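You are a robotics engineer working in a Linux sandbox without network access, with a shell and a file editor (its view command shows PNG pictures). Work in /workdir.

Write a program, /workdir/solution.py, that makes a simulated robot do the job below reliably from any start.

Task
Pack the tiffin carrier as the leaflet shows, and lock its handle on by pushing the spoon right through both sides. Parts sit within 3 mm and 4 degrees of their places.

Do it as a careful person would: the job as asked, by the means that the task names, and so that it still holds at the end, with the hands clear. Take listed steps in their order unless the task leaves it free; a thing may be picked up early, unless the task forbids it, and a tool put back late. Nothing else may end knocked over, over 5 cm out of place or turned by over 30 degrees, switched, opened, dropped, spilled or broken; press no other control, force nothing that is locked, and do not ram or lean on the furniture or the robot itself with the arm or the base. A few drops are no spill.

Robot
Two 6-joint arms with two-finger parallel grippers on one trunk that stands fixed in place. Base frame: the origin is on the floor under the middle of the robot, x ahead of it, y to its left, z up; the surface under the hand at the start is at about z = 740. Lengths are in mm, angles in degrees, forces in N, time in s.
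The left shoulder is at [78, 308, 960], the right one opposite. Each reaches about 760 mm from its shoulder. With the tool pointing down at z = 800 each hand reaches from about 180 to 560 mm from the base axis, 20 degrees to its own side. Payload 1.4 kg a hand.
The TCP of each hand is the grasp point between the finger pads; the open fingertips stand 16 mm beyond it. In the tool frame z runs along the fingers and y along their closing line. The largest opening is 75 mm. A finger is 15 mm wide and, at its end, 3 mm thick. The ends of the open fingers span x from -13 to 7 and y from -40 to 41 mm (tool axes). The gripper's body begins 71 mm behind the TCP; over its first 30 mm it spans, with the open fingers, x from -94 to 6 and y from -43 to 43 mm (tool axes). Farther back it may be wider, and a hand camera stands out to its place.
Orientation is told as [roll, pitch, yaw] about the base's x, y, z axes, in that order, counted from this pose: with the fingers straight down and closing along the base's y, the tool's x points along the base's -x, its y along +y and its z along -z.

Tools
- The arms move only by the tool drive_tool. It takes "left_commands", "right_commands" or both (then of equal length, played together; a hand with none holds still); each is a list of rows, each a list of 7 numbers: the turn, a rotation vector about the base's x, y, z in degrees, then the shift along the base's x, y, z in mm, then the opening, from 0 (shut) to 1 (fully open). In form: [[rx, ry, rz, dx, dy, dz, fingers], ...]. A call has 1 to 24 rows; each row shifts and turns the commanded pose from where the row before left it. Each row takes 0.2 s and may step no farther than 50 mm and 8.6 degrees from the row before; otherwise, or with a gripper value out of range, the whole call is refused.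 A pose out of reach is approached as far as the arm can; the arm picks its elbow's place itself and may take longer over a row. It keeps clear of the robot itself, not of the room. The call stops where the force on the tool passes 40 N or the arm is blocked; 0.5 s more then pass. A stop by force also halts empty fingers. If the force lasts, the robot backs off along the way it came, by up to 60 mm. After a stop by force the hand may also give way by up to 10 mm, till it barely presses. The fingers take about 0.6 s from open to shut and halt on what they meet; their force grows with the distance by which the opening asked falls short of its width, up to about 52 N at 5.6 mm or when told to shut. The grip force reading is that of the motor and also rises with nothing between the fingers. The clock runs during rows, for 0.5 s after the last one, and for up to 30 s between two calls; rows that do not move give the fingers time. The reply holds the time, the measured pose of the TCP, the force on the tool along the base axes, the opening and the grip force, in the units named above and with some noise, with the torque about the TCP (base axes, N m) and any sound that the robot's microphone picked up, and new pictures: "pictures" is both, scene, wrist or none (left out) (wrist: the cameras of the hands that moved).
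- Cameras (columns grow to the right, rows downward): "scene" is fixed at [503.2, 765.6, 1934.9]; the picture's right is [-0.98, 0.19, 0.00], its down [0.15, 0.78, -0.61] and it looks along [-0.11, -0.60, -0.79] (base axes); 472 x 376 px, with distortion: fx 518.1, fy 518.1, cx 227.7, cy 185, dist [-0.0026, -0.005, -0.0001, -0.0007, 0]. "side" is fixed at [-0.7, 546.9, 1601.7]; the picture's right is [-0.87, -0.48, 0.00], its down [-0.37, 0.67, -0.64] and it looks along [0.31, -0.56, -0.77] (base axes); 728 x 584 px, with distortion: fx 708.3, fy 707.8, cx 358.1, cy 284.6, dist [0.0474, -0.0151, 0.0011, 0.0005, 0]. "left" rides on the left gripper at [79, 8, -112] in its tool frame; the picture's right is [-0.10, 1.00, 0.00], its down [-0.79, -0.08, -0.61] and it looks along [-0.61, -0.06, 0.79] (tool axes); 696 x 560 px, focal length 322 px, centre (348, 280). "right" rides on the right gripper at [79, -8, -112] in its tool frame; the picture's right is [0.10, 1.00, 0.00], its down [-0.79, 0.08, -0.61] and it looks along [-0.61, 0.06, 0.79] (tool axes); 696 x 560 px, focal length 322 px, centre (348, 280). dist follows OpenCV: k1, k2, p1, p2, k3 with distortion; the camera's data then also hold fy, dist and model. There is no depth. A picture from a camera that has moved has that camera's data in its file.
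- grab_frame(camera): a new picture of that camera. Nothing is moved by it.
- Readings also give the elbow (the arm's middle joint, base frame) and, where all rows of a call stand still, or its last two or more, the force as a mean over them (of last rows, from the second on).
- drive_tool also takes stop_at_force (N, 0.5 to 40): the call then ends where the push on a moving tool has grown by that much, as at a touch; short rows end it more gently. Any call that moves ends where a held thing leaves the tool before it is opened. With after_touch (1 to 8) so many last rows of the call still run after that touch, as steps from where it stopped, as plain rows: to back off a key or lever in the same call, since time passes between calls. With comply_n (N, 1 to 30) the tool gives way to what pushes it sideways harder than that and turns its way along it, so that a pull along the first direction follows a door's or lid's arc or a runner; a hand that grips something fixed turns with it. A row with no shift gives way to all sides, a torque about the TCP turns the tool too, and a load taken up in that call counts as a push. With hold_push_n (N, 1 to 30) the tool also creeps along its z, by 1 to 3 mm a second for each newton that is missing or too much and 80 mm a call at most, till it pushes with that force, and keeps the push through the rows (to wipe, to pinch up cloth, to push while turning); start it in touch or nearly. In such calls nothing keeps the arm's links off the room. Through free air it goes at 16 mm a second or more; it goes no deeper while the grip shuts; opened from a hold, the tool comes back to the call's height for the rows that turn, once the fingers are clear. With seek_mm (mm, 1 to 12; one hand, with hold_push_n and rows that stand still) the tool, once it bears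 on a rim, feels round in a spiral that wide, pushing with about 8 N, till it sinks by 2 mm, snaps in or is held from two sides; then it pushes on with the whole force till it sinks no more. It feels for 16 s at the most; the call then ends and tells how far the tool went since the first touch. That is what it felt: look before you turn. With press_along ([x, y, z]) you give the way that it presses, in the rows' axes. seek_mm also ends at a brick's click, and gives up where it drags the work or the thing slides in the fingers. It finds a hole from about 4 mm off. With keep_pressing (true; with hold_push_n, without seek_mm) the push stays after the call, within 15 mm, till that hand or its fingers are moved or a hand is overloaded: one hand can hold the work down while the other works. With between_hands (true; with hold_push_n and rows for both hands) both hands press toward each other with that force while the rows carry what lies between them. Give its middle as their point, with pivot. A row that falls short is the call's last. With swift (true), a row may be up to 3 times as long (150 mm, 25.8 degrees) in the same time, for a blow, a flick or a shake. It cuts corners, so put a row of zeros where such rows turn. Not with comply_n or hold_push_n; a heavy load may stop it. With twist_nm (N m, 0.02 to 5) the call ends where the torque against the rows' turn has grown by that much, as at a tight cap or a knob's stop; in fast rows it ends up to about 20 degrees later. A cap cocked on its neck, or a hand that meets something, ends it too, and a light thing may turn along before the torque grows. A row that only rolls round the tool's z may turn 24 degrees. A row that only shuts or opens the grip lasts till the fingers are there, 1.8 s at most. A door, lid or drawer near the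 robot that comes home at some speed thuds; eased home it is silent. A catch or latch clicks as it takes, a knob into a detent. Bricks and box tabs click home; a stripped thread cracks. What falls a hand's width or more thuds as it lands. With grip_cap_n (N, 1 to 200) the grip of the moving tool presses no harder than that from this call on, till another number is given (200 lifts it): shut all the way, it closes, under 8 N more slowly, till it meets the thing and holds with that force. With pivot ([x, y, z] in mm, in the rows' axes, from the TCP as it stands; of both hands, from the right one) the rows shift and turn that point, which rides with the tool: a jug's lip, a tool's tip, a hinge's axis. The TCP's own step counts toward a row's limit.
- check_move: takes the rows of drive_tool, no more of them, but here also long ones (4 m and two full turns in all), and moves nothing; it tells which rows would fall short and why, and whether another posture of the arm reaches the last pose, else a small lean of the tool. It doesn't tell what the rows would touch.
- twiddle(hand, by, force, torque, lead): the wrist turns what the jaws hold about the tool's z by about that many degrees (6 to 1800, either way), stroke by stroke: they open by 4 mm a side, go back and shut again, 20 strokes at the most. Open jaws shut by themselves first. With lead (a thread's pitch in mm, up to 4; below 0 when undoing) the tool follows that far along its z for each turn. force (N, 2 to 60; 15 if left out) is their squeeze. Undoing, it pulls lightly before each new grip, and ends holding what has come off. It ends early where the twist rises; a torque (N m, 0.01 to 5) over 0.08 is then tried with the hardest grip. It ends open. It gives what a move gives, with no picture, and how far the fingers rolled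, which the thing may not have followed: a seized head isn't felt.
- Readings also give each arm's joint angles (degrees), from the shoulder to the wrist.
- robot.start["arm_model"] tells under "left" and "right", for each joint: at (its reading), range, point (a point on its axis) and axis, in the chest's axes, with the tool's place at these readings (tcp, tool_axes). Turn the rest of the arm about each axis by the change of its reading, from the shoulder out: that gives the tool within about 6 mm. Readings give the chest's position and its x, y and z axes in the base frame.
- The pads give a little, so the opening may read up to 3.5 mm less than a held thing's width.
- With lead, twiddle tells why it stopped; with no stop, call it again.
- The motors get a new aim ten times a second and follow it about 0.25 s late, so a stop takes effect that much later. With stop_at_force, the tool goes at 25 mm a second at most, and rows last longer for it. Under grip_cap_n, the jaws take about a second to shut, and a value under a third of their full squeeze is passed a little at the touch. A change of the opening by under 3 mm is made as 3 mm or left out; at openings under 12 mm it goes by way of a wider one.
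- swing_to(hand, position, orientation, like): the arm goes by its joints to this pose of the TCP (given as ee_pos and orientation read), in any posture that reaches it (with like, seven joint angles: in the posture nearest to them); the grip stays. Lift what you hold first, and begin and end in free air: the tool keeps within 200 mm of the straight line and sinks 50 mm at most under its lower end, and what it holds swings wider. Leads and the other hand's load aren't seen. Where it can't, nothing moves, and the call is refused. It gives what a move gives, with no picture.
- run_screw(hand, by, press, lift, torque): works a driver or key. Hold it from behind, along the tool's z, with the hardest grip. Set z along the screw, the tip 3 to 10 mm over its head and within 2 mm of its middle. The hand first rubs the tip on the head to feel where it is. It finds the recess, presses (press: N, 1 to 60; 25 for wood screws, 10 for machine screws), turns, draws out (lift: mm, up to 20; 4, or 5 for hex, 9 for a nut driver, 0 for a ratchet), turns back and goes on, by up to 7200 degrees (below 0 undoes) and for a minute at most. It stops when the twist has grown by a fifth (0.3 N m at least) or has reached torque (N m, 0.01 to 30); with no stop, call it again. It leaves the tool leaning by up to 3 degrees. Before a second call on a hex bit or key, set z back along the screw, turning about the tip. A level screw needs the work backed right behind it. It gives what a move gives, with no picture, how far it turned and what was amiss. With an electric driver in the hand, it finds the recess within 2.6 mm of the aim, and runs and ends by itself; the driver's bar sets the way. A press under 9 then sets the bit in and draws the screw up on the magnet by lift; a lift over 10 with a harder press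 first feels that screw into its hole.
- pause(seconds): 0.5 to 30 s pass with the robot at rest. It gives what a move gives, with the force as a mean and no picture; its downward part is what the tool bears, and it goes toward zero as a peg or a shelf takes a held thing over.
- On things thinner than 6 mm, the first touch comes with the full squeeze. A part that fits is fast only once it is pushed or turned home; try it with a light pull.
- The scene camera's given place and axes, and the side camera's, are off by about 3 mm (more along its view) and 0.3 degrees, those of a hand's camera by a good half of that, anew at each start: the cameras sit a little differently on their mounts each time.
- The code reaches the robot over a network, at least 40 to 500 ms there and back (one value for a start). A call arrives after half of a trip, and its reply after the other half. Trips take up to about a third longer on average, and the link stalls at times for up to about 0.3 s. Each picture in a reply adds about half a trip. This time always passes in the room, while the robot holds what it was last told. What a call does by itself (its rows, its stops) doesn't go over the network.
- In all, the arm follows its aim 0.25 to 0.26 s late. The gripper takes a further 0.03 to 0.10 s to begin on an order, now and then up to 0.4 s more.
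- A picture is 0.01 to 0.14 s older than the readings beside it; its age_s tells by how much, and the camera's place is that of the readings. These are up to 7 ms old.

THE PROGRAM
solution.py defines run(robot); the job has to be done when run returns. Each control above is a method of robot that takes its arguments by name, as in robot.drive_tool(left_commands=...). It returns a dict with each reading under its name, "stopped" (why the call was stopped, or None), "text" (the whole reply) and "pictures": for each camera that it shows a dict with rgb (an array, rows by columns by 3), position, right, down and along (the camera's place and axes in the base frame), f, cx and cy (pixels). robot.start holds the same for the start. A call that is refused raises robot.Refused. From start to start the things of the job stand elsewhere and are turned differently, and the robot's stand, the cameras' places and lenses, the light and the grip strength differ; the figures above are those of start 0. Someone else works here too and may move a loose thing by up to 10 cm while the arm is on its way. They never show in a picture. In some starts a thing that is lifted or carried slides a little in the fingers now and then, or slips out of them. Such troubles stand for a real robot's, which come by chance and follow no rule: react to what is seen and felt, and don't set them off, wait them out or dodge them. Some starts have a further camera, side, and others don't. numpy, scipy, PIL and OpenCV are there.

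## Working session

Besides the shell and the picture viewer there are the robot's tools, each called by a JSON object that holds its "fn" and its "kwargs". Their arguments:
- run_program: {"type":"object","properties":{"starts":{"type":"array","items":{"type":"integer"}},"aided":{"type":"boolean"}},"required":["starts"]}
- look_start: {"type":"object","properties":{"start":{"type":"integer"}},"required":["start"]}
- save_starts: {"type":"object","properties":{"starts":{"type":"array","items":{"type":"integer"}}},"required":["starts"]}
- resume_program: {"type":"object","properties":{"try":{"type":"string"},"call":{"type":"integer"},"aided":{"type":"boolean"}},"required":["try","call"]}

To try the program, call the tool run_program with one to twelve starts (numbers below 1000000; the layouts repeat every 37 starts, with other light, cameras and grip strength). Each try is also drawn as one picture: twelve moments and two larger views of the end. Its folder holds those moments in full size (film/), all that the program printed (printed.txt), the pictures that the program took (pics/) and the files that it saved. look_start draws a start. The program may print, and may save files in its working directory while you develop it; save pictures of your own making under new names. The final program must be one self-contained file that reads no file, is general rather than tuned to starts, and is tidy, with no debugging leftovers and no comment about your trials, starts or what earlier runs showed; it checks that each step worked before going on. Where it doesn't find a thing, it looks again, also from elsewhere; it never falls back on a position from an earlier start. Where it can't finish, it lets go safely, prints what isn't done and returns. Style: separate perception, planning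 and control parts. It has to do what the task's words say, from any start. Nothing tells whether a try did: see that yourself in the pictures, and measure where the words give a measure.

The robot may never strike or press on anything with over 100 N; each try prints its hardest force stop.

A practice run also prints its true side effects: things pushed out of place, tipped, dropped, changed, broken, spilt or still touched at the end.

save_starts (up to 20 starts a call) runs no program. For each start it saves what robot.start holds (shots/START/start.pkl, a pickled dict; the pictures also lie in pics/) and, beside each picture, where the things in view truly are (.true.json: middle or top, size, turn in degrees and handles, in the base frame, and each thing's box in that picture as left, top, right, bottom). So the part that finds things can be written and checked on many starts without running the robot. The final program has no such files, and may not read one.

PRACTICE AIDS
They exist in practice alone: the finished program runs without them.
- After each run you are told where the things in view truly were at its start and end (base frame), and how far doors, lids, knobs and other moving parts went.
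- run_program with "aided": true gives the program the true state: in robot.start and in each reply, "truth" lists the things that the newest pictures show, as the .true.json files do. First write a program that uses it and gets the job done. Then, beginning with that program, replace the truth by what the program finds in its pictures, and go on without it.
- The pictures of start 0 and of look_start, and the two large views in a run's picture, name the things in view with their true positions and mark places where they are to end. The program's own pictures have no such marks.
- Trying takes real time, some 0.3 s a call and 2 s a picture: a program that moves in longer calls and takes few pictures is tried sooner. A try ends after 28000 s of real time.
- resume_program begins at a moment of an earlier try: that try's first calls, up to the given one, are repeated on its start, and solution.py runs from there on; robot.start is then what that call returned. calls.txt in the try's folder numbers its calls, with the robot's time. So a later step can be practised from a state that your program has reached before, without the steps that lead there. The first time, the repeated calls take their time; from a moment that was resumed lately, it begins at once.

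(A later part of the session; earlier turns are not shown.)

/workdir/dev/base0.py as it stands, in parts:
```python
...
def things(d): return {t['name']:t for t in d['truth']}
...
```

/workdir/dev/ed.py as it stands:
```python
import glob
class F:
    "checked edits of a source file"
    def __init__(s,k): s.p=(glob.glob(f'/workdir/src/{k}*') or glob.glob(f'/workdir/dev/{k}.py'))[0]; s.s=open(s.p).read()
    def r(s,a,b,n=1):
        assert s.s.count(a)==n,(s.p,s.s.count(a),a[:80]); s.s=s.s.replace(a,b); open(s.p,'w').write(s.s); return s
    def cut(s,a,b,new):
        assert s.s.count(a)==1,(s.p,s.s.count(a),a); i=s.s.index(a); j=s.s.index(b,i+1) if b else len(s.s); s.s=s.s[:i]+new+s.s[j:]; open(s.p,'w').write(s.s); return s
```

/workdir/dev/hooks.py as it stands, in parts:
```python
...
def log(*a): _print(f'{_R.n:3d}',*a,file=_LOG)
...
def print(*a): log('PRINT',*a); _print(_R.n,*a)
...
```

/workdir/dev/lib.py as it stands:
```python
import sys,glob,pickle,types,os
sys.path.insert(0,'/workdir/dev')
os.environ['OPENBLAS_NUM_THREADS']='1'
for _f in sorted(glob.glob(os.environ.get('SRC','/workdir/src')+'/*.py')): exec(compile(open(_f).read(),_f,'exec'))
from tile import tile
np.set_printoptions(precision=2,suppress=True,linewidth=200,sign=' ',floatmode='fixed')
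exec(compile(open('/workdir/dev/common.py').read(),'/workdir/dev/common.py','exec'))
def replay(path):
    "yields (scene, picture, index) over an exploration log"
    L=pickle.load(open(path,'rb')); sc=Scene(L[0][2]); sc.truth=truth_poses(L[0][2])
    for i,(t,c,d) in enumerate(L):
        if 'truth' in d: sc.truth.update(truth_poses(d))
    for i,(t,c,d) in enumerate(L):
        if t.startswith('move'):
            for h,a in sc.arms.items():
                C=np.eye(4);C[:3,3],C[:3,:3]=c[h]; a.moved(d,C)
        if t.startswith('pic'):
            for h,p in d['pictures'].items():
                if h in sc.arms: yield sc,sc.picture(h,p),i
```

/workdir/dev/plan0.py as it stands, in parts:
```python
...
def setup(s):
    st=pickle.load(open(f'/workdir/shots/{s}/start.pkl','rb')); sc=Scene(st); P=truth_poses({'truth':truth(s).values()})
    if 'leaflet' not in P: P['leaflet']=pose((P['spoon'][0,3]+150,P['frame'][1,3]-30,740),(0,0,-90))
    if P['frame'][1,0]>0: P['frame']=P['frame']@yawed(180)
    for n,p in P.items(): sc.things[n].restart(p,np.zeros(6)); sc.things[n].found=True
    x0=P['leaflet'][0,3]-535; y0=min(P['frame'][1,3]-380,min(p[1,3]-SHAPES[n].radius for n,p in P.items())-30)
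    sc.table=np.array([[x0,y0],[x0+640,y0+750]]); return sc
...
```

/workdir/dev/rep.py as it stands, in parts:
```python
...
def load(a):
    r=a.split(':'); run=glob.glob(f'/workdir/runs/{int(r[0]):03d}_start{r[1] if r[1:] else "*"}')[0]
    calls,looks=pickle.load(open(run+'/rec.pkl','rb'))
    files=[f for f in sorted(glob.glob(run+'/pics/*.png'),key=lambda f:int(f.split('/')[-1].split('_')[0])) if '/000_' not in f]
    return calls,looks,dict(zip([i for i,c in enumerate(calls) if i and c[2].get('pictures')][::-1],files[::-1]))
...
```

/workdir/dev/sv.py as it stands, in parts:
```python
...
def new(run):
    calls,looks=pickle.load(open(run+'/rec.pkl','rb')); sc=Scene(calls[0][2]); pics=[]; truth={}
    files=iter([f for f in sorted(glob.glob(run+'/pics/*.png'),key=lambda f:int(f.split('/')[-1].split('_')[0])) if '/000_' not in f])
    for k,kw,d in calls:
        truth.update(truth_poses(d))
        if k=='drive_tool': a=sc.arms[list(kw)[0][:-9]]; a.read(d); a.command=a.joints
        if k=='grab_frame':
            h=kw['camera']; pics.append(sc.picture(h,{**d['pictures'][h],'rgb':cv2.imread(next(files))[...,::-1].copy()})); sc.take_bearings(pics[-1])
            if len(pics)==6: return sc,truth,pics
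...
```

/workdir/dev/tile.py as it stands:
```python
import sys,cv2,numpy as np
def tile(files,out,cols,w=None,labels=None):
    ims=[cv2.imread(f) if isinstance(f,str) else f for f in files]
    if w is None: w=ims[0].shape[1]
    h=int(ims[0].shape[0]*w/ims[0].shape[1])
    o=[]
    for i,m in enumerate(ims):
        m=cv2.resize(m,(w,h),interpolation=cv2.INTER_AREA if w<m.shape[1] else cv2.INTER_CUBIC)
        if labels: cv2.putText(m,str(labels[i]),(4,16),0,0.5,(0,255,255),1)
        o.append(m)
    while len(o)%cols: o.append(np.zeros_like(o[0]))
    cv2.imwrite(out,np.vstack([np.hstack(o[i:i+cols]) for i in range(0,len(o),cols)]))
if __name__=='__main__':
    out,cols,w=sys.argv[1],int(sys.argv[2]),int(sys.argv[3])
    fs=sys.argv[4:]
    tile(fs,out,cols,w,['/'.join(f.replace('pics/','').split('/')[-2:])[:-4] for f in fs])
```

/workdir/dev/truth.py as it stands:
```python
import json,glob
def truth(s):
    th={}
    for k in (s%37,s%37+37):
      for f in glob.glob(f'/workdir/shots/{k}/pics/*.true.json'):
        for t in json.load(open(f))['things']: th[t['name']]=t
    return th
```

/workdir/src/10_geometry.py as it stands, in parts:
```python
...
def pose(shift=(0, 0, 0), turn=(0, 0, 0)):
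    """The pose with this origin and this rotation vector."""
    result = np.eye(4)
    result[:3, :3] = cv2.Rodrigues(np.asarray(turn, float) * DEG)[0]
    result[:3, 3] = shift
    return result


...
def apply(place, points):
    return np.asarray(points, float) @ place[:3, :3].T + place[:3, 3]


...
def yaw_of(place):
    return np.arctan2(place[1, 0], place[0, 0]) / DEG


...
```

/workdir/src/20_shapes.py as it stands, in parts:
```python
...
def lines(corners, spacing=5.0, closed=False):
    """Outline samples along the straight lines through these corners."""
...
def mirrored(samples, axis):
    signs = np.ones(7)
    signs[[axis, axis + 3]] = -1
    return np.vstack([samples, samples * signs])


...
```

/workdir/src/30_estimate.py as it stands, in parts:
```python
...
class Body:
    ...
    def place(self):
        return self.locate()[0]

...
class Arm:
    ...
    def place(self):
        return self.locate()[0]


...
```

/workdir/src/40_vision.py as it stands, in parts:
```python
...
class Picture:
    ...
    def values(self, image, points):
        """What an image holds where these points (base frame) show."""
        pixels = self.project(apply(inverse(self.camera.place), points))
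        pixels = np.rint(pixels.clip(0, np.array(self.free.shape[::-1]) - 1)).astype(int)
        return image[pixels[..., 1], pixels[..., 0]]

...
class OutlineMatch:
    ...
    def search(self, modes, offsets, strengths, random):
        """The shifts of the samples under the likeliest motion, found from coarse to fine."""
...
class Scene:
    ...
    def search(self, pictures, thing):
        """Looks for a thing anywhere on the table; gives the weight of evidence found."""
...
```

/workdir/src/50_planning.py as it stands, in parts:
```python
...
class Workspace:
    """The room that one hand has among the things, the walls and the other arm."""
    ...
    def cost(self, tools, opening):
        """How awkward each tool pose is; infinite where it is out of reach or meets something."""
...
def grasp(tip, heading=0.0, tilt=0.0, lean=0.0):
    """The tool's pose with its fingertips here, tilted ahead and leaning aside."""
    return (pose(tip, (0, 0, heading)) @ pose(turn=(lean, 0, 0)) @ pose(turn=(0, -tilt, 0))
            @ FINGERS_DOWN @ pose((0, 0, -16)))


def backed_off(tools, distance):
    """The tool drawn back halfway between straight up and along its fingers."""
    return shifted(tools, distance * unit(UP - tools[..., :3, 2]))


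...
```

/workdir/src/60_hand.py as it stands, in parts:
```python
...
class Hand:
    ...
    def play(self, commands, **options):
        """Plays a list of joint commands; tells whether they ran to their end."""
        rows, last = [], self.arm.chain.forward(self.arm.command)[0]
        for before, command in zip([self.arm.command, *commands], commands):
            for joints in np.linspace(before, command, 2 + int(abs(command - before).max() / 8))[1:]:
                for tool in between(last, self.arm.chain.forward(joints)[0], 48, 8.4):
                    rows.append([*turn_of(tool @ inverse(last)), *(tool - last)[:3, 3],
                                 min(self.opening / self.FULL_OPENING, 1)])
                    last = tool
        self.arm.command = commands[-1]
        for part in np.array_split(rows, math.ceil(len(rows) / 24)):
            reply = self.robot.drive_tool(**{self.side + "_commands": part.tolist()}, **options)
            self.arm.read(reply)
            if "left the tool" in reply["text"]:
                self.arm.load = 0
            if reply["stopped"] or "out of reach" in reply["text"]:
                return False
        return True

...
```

View /workdir/v/a.png

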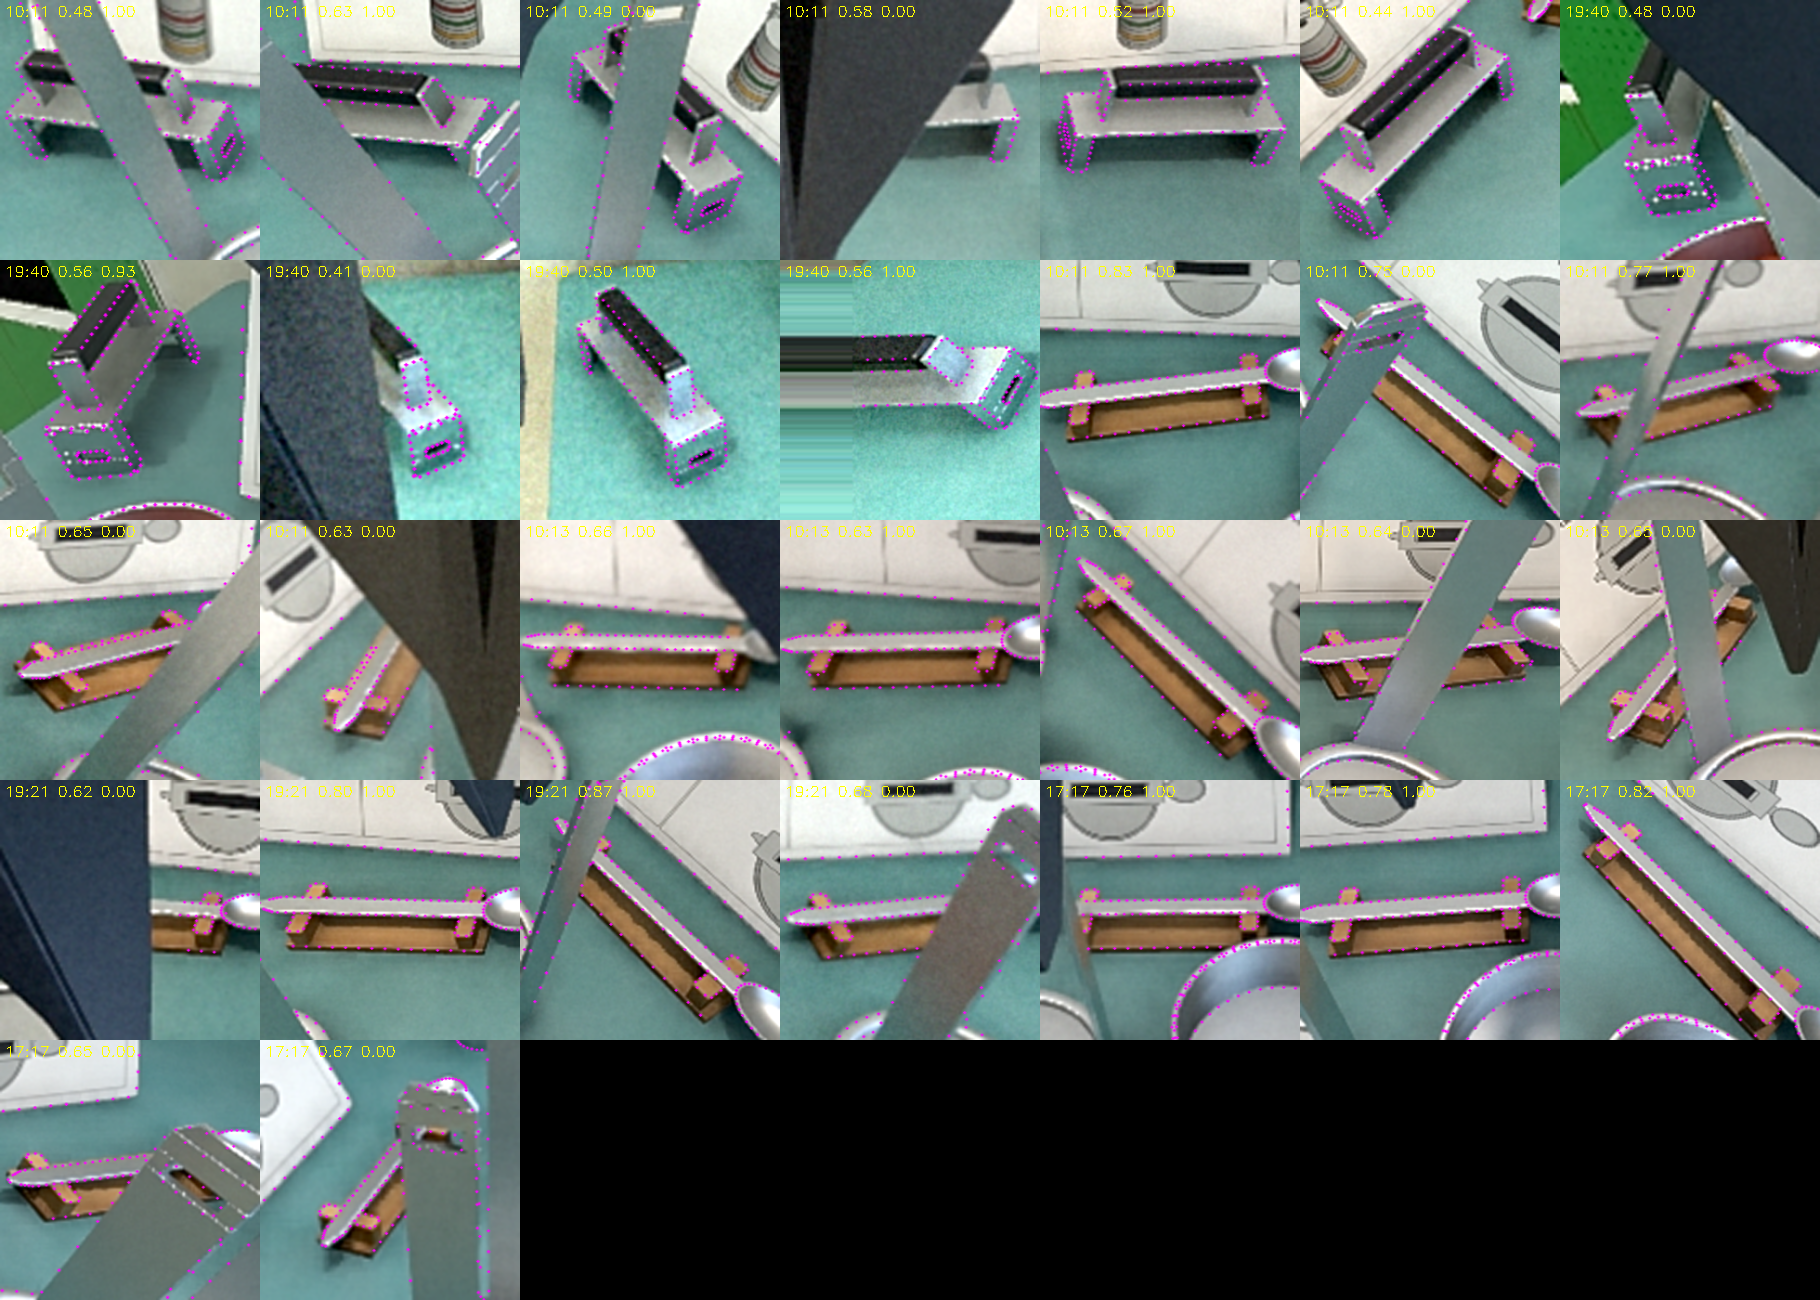

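```bash
cd /workdir/dev && cat > /tmp/e.py <<'E'
import sys; sys.path.insert(0,'/workdir/dev')
from ed import F
F('20').r('''(38, 22, 69)], 10), 1))], 30, 180)''','''(38, 22, 69)], 10), 1)),
     ("steel", mirrored(lines([(-58, 10, 35.5), (58, 10, 35.5)], 10), 1))], 30, 180)''')
F('40').r("allowed, count=3","allowed, count=4").r("0.45 ** len(shape.patches)","max(0.3 ** len(shape.patches), best / 2)").r('''    places = []
    while len''','''    places, best = [], scores.max()
    while len''')
E
python3 /tmp/e.py && time timeout 560 python3 sv.py '01[03-9]'
```

```text
multiprocessing.pool.RemoteTraceback: 
"""
Traceback (most recent call last):
  File "/workdir/dev/sv.py", line 31, in one
    sc,truth,pics=survey(run)
                  ~~~~~~^^^^^
  File "/workdir/dev/sv.py", line 25, in survey
    sc,truth,pics=(old if '/010_' in run else new)(run)
    ^^^^^^^^^^^^^
TypeError: cannot unpack non-iterable NoneType object
"""

The above exception was the direct cause of the following exception:

Traceback (most recent call last):
  File "/workdir/dev/sv.py", line 35, in <module>
    if __name__=='__main__': print(' | '.join(Pool(2).imap(one,R)))
                                   ~~~~~~~~~~^^^^^^^^^^^^^^^^^^^^^
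TypeError: cannot unpack non-iterable NoneType object

real	1m57.932s
user	3m49.164s
sys	0m2.394s
```

```bash
cd /workdir/dev && time timeout 560 python3 sv.py '01[04579]' 2>&1 | tail -3
```

```text
10:11  | 10:13  | 10:17  | 10:20  | 10:24  | 10:25  | 10:3  | 10:31  | 10:33  | 10:34  | 10:36  | 10:8  | 14:21  | 14:30  | 14:4  | 15:1  | 15:17  | 17:17  | 19:21  | 19:4  | 19:40  | 19:43  | 19:44  | 19:5 
real	1m57.479s
user	3m48.227s
sys	0m2.518s
```

```bash
cd /workdir/dev && cat plan0.py x3.py | cut -c1-200; cat ../runs/01[79]*/log.txt | grep -E ' (travel|slide) ' | python3 -c "
import sys,re,numpy as np
e=[np.linalg.norm([float(x) for x in re.search(r'err \[([^]]*)\]',l).group(1).split()]) for l in sys.stdin]; print(len(e),np.percentile(e,[50,90,97,98,99]).round(1),np.sort(e)[-40:].round())"
```

```text
from lib import *
from truth import truth
import time
from multiprocessing import Pool
def setup(s):
    st=pickle.load(open(f'/workdir/shots/{s}/start.pkl','rb')); sc=Scene(st); P=truth_poses({'truth':truth(s).values()})
    if 'leaflet' not in P: P['leaflet']=pose((P['spoon'][0,3]+150,P['frame'][1,3]-30,740),(0,0,-90))
    if P['frame'][1,0]>0: P['frame']=P['frame']@yawed(180)
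    for n,p in P.items(): sc.things[n].restart(p,np.zeros(6)); sc.things[n].found=True
    x0=P['leaflet'][0,3]-535; y0=min(P['frame'][1,3]-380,min(p[1,3]-SHAPES[n].radius for n,p in P.items())-30)
    sc.table=np.array([[x0,y0],[x0+640,y0+750]]); return sc
def one(s):
    sc=setup(s); out=[]; t0=time.time(); T=sc.things
    for n,tg in packing_targets(T).items():
        t=T[n]
        if not t.found: out.append('?'); 
        else:
          for k in range(3):
            try: p=plan_carry(sc,t,tg)
            except Trouble: out.append(n[:4].upper()); break
            out.append(f"{n[:2]}:{p.side[0]}{p.cost:.0f}"+('' if p.target is tg else '>')+(f'^{p.way[0][2]:.0f}' if 'tin' in n and p.way[0][2]>20 else '')); t.restart(p.target.place(yaw=p.yaw),np.zero
            if p.target is tg: break
        t.restart(tg.place(),np.zeros(6)); t.found=True; t.attach(T['frame'])
    return f'{s} {time.time()-t0:.0f}s '+' '.join(out)
if __name__=='__main__':
    for r in Pool(2).imap(one,[int(a) for a in sys.argv[1:]] or range(37)): print(r,flush=True)
def run(robot):
    job=Job(robot); job.survey(); sc=job.scene; T=job.things; sp=T['spoon']
    hand=job.hand('right')
    # spoon grips
    for skew,tilt,lean in [(0,20,0),(-25,30,0),(-45,35,0),(0,20,25),(0,20,-25),(-25,30,-15),(-25,30,15)]:
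        g=grasp((69,0,7),180+skew,tilt,lean)@pose((3,0,8))
        W=Workspace(sc,'right',[sp]); w=55
        c=W.cost(np.array([sp.place@g,backed_off(sp.place@g,55)]),w).sum(); log('GRIP',skew,tilt,lean,c)
        if c>200: continue
        HOLDS['spoon'].width=31+abs(skew)/8; HOLDS['spoon'].wide=w; HOLDS['spoon'].loose=50
        try:
            home=sp.place; job.pick(sp,Plan(0,'right',np.eye(4),g))
            log('INHAND',six(g@sp.local),tr('spoon'),'est',apply(sp.place,(0,0,4)),tilt_of(sp.place))
            hand.slide(shifted(home,UP*60)@inverse(sp.local)); job.look(hand,sp); hand.ease(shifted(home,UP*60)@inverse(sp.local)); job.look(hand,sp)
            log('LEVEL',six(g@sp.local),tr('spoon'),'est',apply(sp.place,(0,0,4)),tilt_of(sp.place))
            hand.slide(shifted(home,UP*10)@inverse(sp.local)); job.look(hand,sp); hand.ease(shifted(home,UP*8)@inverse(sp.local)); hand.rattle(home@inverse(sp.local))
            job.release(hand,sp,None); job.look(hand,sp)
        except Trouble as e: print(e); break
    # leaflet
    P=T['leaflet'].place
    for u in (-115,75):
        X=apply(P,(u,-96+134*.15,4.5+260*.15)); best=None
        for side in job.hands:
            W=Workspace(sc,side,list(sc.arms.values()))
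            for d in (150,180,210,240):
              for az in (-25,0,25):
                for el in (25,35,45):
                  for dh in (-28,28):
                    eye=X+d*np.array([-np.cos(el*DEG)*np.cos(az*DEG),-np.cos(el*DEG)*np.sin(az*DEG),np.sin(el*DEG)])
                    G=grasp((0,0,0),az+dh,90-el-30); G[:3,3]=eye-G[:3,:3]@[79,0,-112]
                    c=W.cost(G[None],0)[0]+d/5+abs(az)/10+el/5
                    if best is None or c<best[0]: best=c,side,G
        log('LEAF',best[0]); h=job.hand(best[1]); h.opening=0; h.travel(best[2]); job.look(h)
    # frame
    fr=job.frame
    for spot in table_spots(sc,fr):
        if math.dist(spot.offset[:2],fr.place[:2,3])<70: continue
        tg=Target(spot.offset,spot.ways,(yaw_of(fr.place)-45,))
        p=cheapest(Carry(sc,s,fr).from_place(fr.place,tg) for s in sc.arms)
        if p.cost<np.inf: break
    log('FRAME',p.cost,p.side,spot.offset); job.pick(fr,p); log(tr('frame')); job.put(fr,p); log(tr('frame'))
990 [ 2.1  4.5 10.2 13.5 17.6] [ 9.  9.  9.  9.  9. 10. 10. 10. 10. 10. 10. 10. 11. 11. 11. 11. 12. 12.
 13. 13. 14. 14. 15. 16. 16. 16. 16. 16. 17. 18. 18. 19. 25. 26. 28. 41.
 41. 50. 67. 67.]
```

```bash
cd /workdir/runs && grep -E ' (travel|slide) ' 01[79]*/log.txt | python3 -c "
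import sys,re,numpy as np
for l in sys.stdin:
    e=np.linalg.norm([float(x) for x in re.search(r'err \[([^]]*)\]',l).group(1).split()])
    if 10.5<e<30: print(re.sub(r'_start|/log.txt| +|\.0\b',' ',l.split('F [')[0])[1:])" | tr -s ' '; cd ../dev; cat > /tmp/sp.py <<'E'
import sys; sys.path.insert(0,'/workdir/dev')
from plan0 import *
def one(s):
    sc=setup(s); sp=sc.things['spoon']; W=Workspace(sc,'right',[t for n,t in sc.things.items() if n not in('leaflet','rest')]+list(sc.arms.values())); o=[]
    for lean in (0,8,16):
        C=[(sk,t,l) for sk in range(-45,46,5) for t in (8,16,24,32,40) for l in {lean,-lean}]
        T=sp.place@np.array([grasp((69,0,7),180+sk,t,l)@pose((3,0,8)) for sk,t,l in C]); c=W.cost(T,49)+W.cost(backed_off(T,40),49)
        ok=[k for k,v in zip(C,c) if v<25 and k[1]>=16]; o.append(min(ok,key=lambda k:(abs(k[0]),abs(k[1]-24))) if ok else None)
    return f"{s} {math.dist(apply(sp.place,(69,0,0))[:2],(78,-308)):.0f} {yaw_of(sp.place):.0f} {o}".replace(', ',',') if o[0]!=(0,24,0) else ''
print(*filter(None,Pool(2).map(one,range(37))),sep='\n')
E
python3 /tmp/sp.py
```

```text
17 17 :402 slide r [ 272 -261 944 ] err [-6.2 -9.3 -3.6] [-1.8 1.7 -0.9] 
17 17 :419 slide r [ 273 -263 942 ] err [-6.5 -7.7 -3.6] [-1.3 1.8 -0.7] 
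17 21 : 70 slide r [ 290 188 809 ] err [ -2.7 -7.4 -10.9] [-2 0.8 0.1] 
17 21 : 72 travel r [ 344 7 806 ] err [-4.5 -6.8 -8 ] [-1.7 1.5 -0.2] 
17 5 :120 travel r [ 318 190 830 ] err [ 6.5 6.2 8.1] [ 1.6 -0.8 -0.3] 
19 4 :492 slide r [ 383 -128 941 ] err [-5.1 17.3 2.7] [ 3.7 1.2 0.8] 
19 4 :500 travel r [ 249 -290 1000 ] err [ 1.1 14.8 3.4] [ 3.1 0.2 2 ] 
19 4 :502 travel r [ 400 -290 1000 ] err [ 4.4 17.3 5.3] [ 3.1 -1 2.4] 
19 4 :504 travel r [ 330 -130 999 ] err [-6.1 15.8 4.6] [ 3.1 1.4 2 ] 
19 4 :506 travel r [ 259 -300 1001 ] err [-1.2 13.8 3.4] [ 3.3 -0.4 2.3] 
19 4 :516 travel r [ 400 -290 1000 ] err [ 3.1 14.8 5.7] [ 2.9 -1 2.6] 
19 4 :518 travel r [ 330 -130 999 ] err [-4.2 15.3 5.3] [ 3.2 0.7 1.4] 
19 4 :520 travel r [ 259 -300 1001 ] err [ 0.2 15.1 6.2] [ 2.6 -1.7 3.4] 
19 4 :534 travel r [ 259 -300 1001 ] err [ 0.2 16.2 -1.8] [ 0 0 5.3] 
19 4 :548 travel r [ 259 -300 1001 ] err [ 3.9 15.9 -0.4] [ 0 -0.9 5.4] 
19 4 :564 travel l [ 400 150 999 ] err [13.3 -1.8 -1.8] [-0.4 -0.6 -0.8] 
19 4 :566 travel l [ 340 70 999 ] err [12.3 -1.9 -3.8] [-0.8 0.9 -0.7] 
19 40 :141 travel r [ 389 -161 887 ] err [ 5.2 -14.8 22.8] [-2.5 -2.3 -1.9] 
19 40 :228 slide r [ 486 -402 905 ] err [-10.4 -0.1 -22.8] [ 0.5 4 0.7] 
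19 40 :229 travel r [ 249 -290 1000 ] err [ 1.7 -12.3 -9.5] [-3.8 1 0.4] 
19 40 :235 slide r [ 456 -389 905 ] err [-10.6 -7.5 -22.5] [-1.6 3.8 0.5] 
19 44 :124 travel r [ 259 -300 1001 ] err [ 4.3 -9.1 -3.7] [-1.9 0.2 0 ] 
19 44 :132 travel r [ 330 -130 999 ] err [ 3.6 -8.9 -4.3] [-2 -1.2 -0.4] 
5 555 -95 [(-20,32,0),(-5,24,-8),(0,24,-16)]
6 513 -86 [(-5,24,0),(0,24,-8),(0,24,-16)]
8 507 -91 [(-5,24,0),(0,24,-8),(0,24,-16)]
10 479 -97 [(-35,16,0),(-30,16,-8),(-20,16,-16)]
14 546 -90 [(-20,40,0),(-5,32,-8),(0,24,-16)]
15 548 -87 [None,(-35,24,-8),(-15,16,-16)]
19 565 -93 [(-25,40,0),(-10,32,-8),(0,24,-16)]
22 544 -89 [(-25,40,0),(-10,24,-8),(0,24,-16)]
23 561 -95 [(-20,40,0),(-5,32,-8),(0,24,-16)]
24 544 -87 [(-25,40,0),(-10,24,-8),(0,24,-16)]
28 555 -92 [(-15,40,0),(-5,24,-8),(0,24,-16)]
31 498 -87 [(-10,24,0),(0,24,-8),(0,24,-16)]
35 524 -91 [(-5,32,0),(0,24,-8),(0,24,-16)]
```

```bash
cd /workdir/dev && cat > slips.py <<'E'
from lib import *
for r in sorted(glob.glob('../runs/'+sys.argv[1]+'_*')):
    if not os.path.exists(r+'/rec.pkl'): continue
    calls,_=pickle.load(open(r+'/rec.pkl','rb')); o=[]; t0=0; n=0
    for i,(k,kw,d) in enumerate(calls):
        if k!='drive_tool': continue
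        h=list(kw)[0][:-9]; rows=np.array(kw[h+'_commands'])
        if len(rows)==2 and rows[0,6]==0 and abs(rows[:,:6]).max()<1e-3: t0=d['time']; z0=d[h+'_ee_pos'][2]; n+=1; i0=i
        if 'left the tool' in d['text']: o.append(f"{i}:#{n} +{i-i0} {d['time']-t0:.1f}s dz{d[h+'_ee_pos'][2]-z0:.0f}")
    print(r[9:].replace('_start',':'),n,'|',*o)
E
python3 slips.py '01[2-9]'
```

```text
13:21 1 |
13:30 2 |
13:4 0 |
14:21 6 |
14:30 8 |
14:4 6 | 122:#4 +1 1.9s dz33
15:1 7 |
15:17 3 |
16:21 6 |
16:5 7 |
17:17 17 |
17:21 6 |
17:4 9 |
17:5 2 |
18:17 0 |
18:21 0 |
19:21 12 |
19:4 12 | 131:#4 +1 1.9s dz28
19:40 11 | 222:#5 +25 46.0s dz100 294:#7 +1 1.5s dz27
19:43 12 | 82:#3 +3 3.9s dz60 190:#7 +1 1.2s dz29
19:44 5 | 117:#3 +25 57.6s dz107 121:#3 +29 66.9s dz91
19:5 6 |
```

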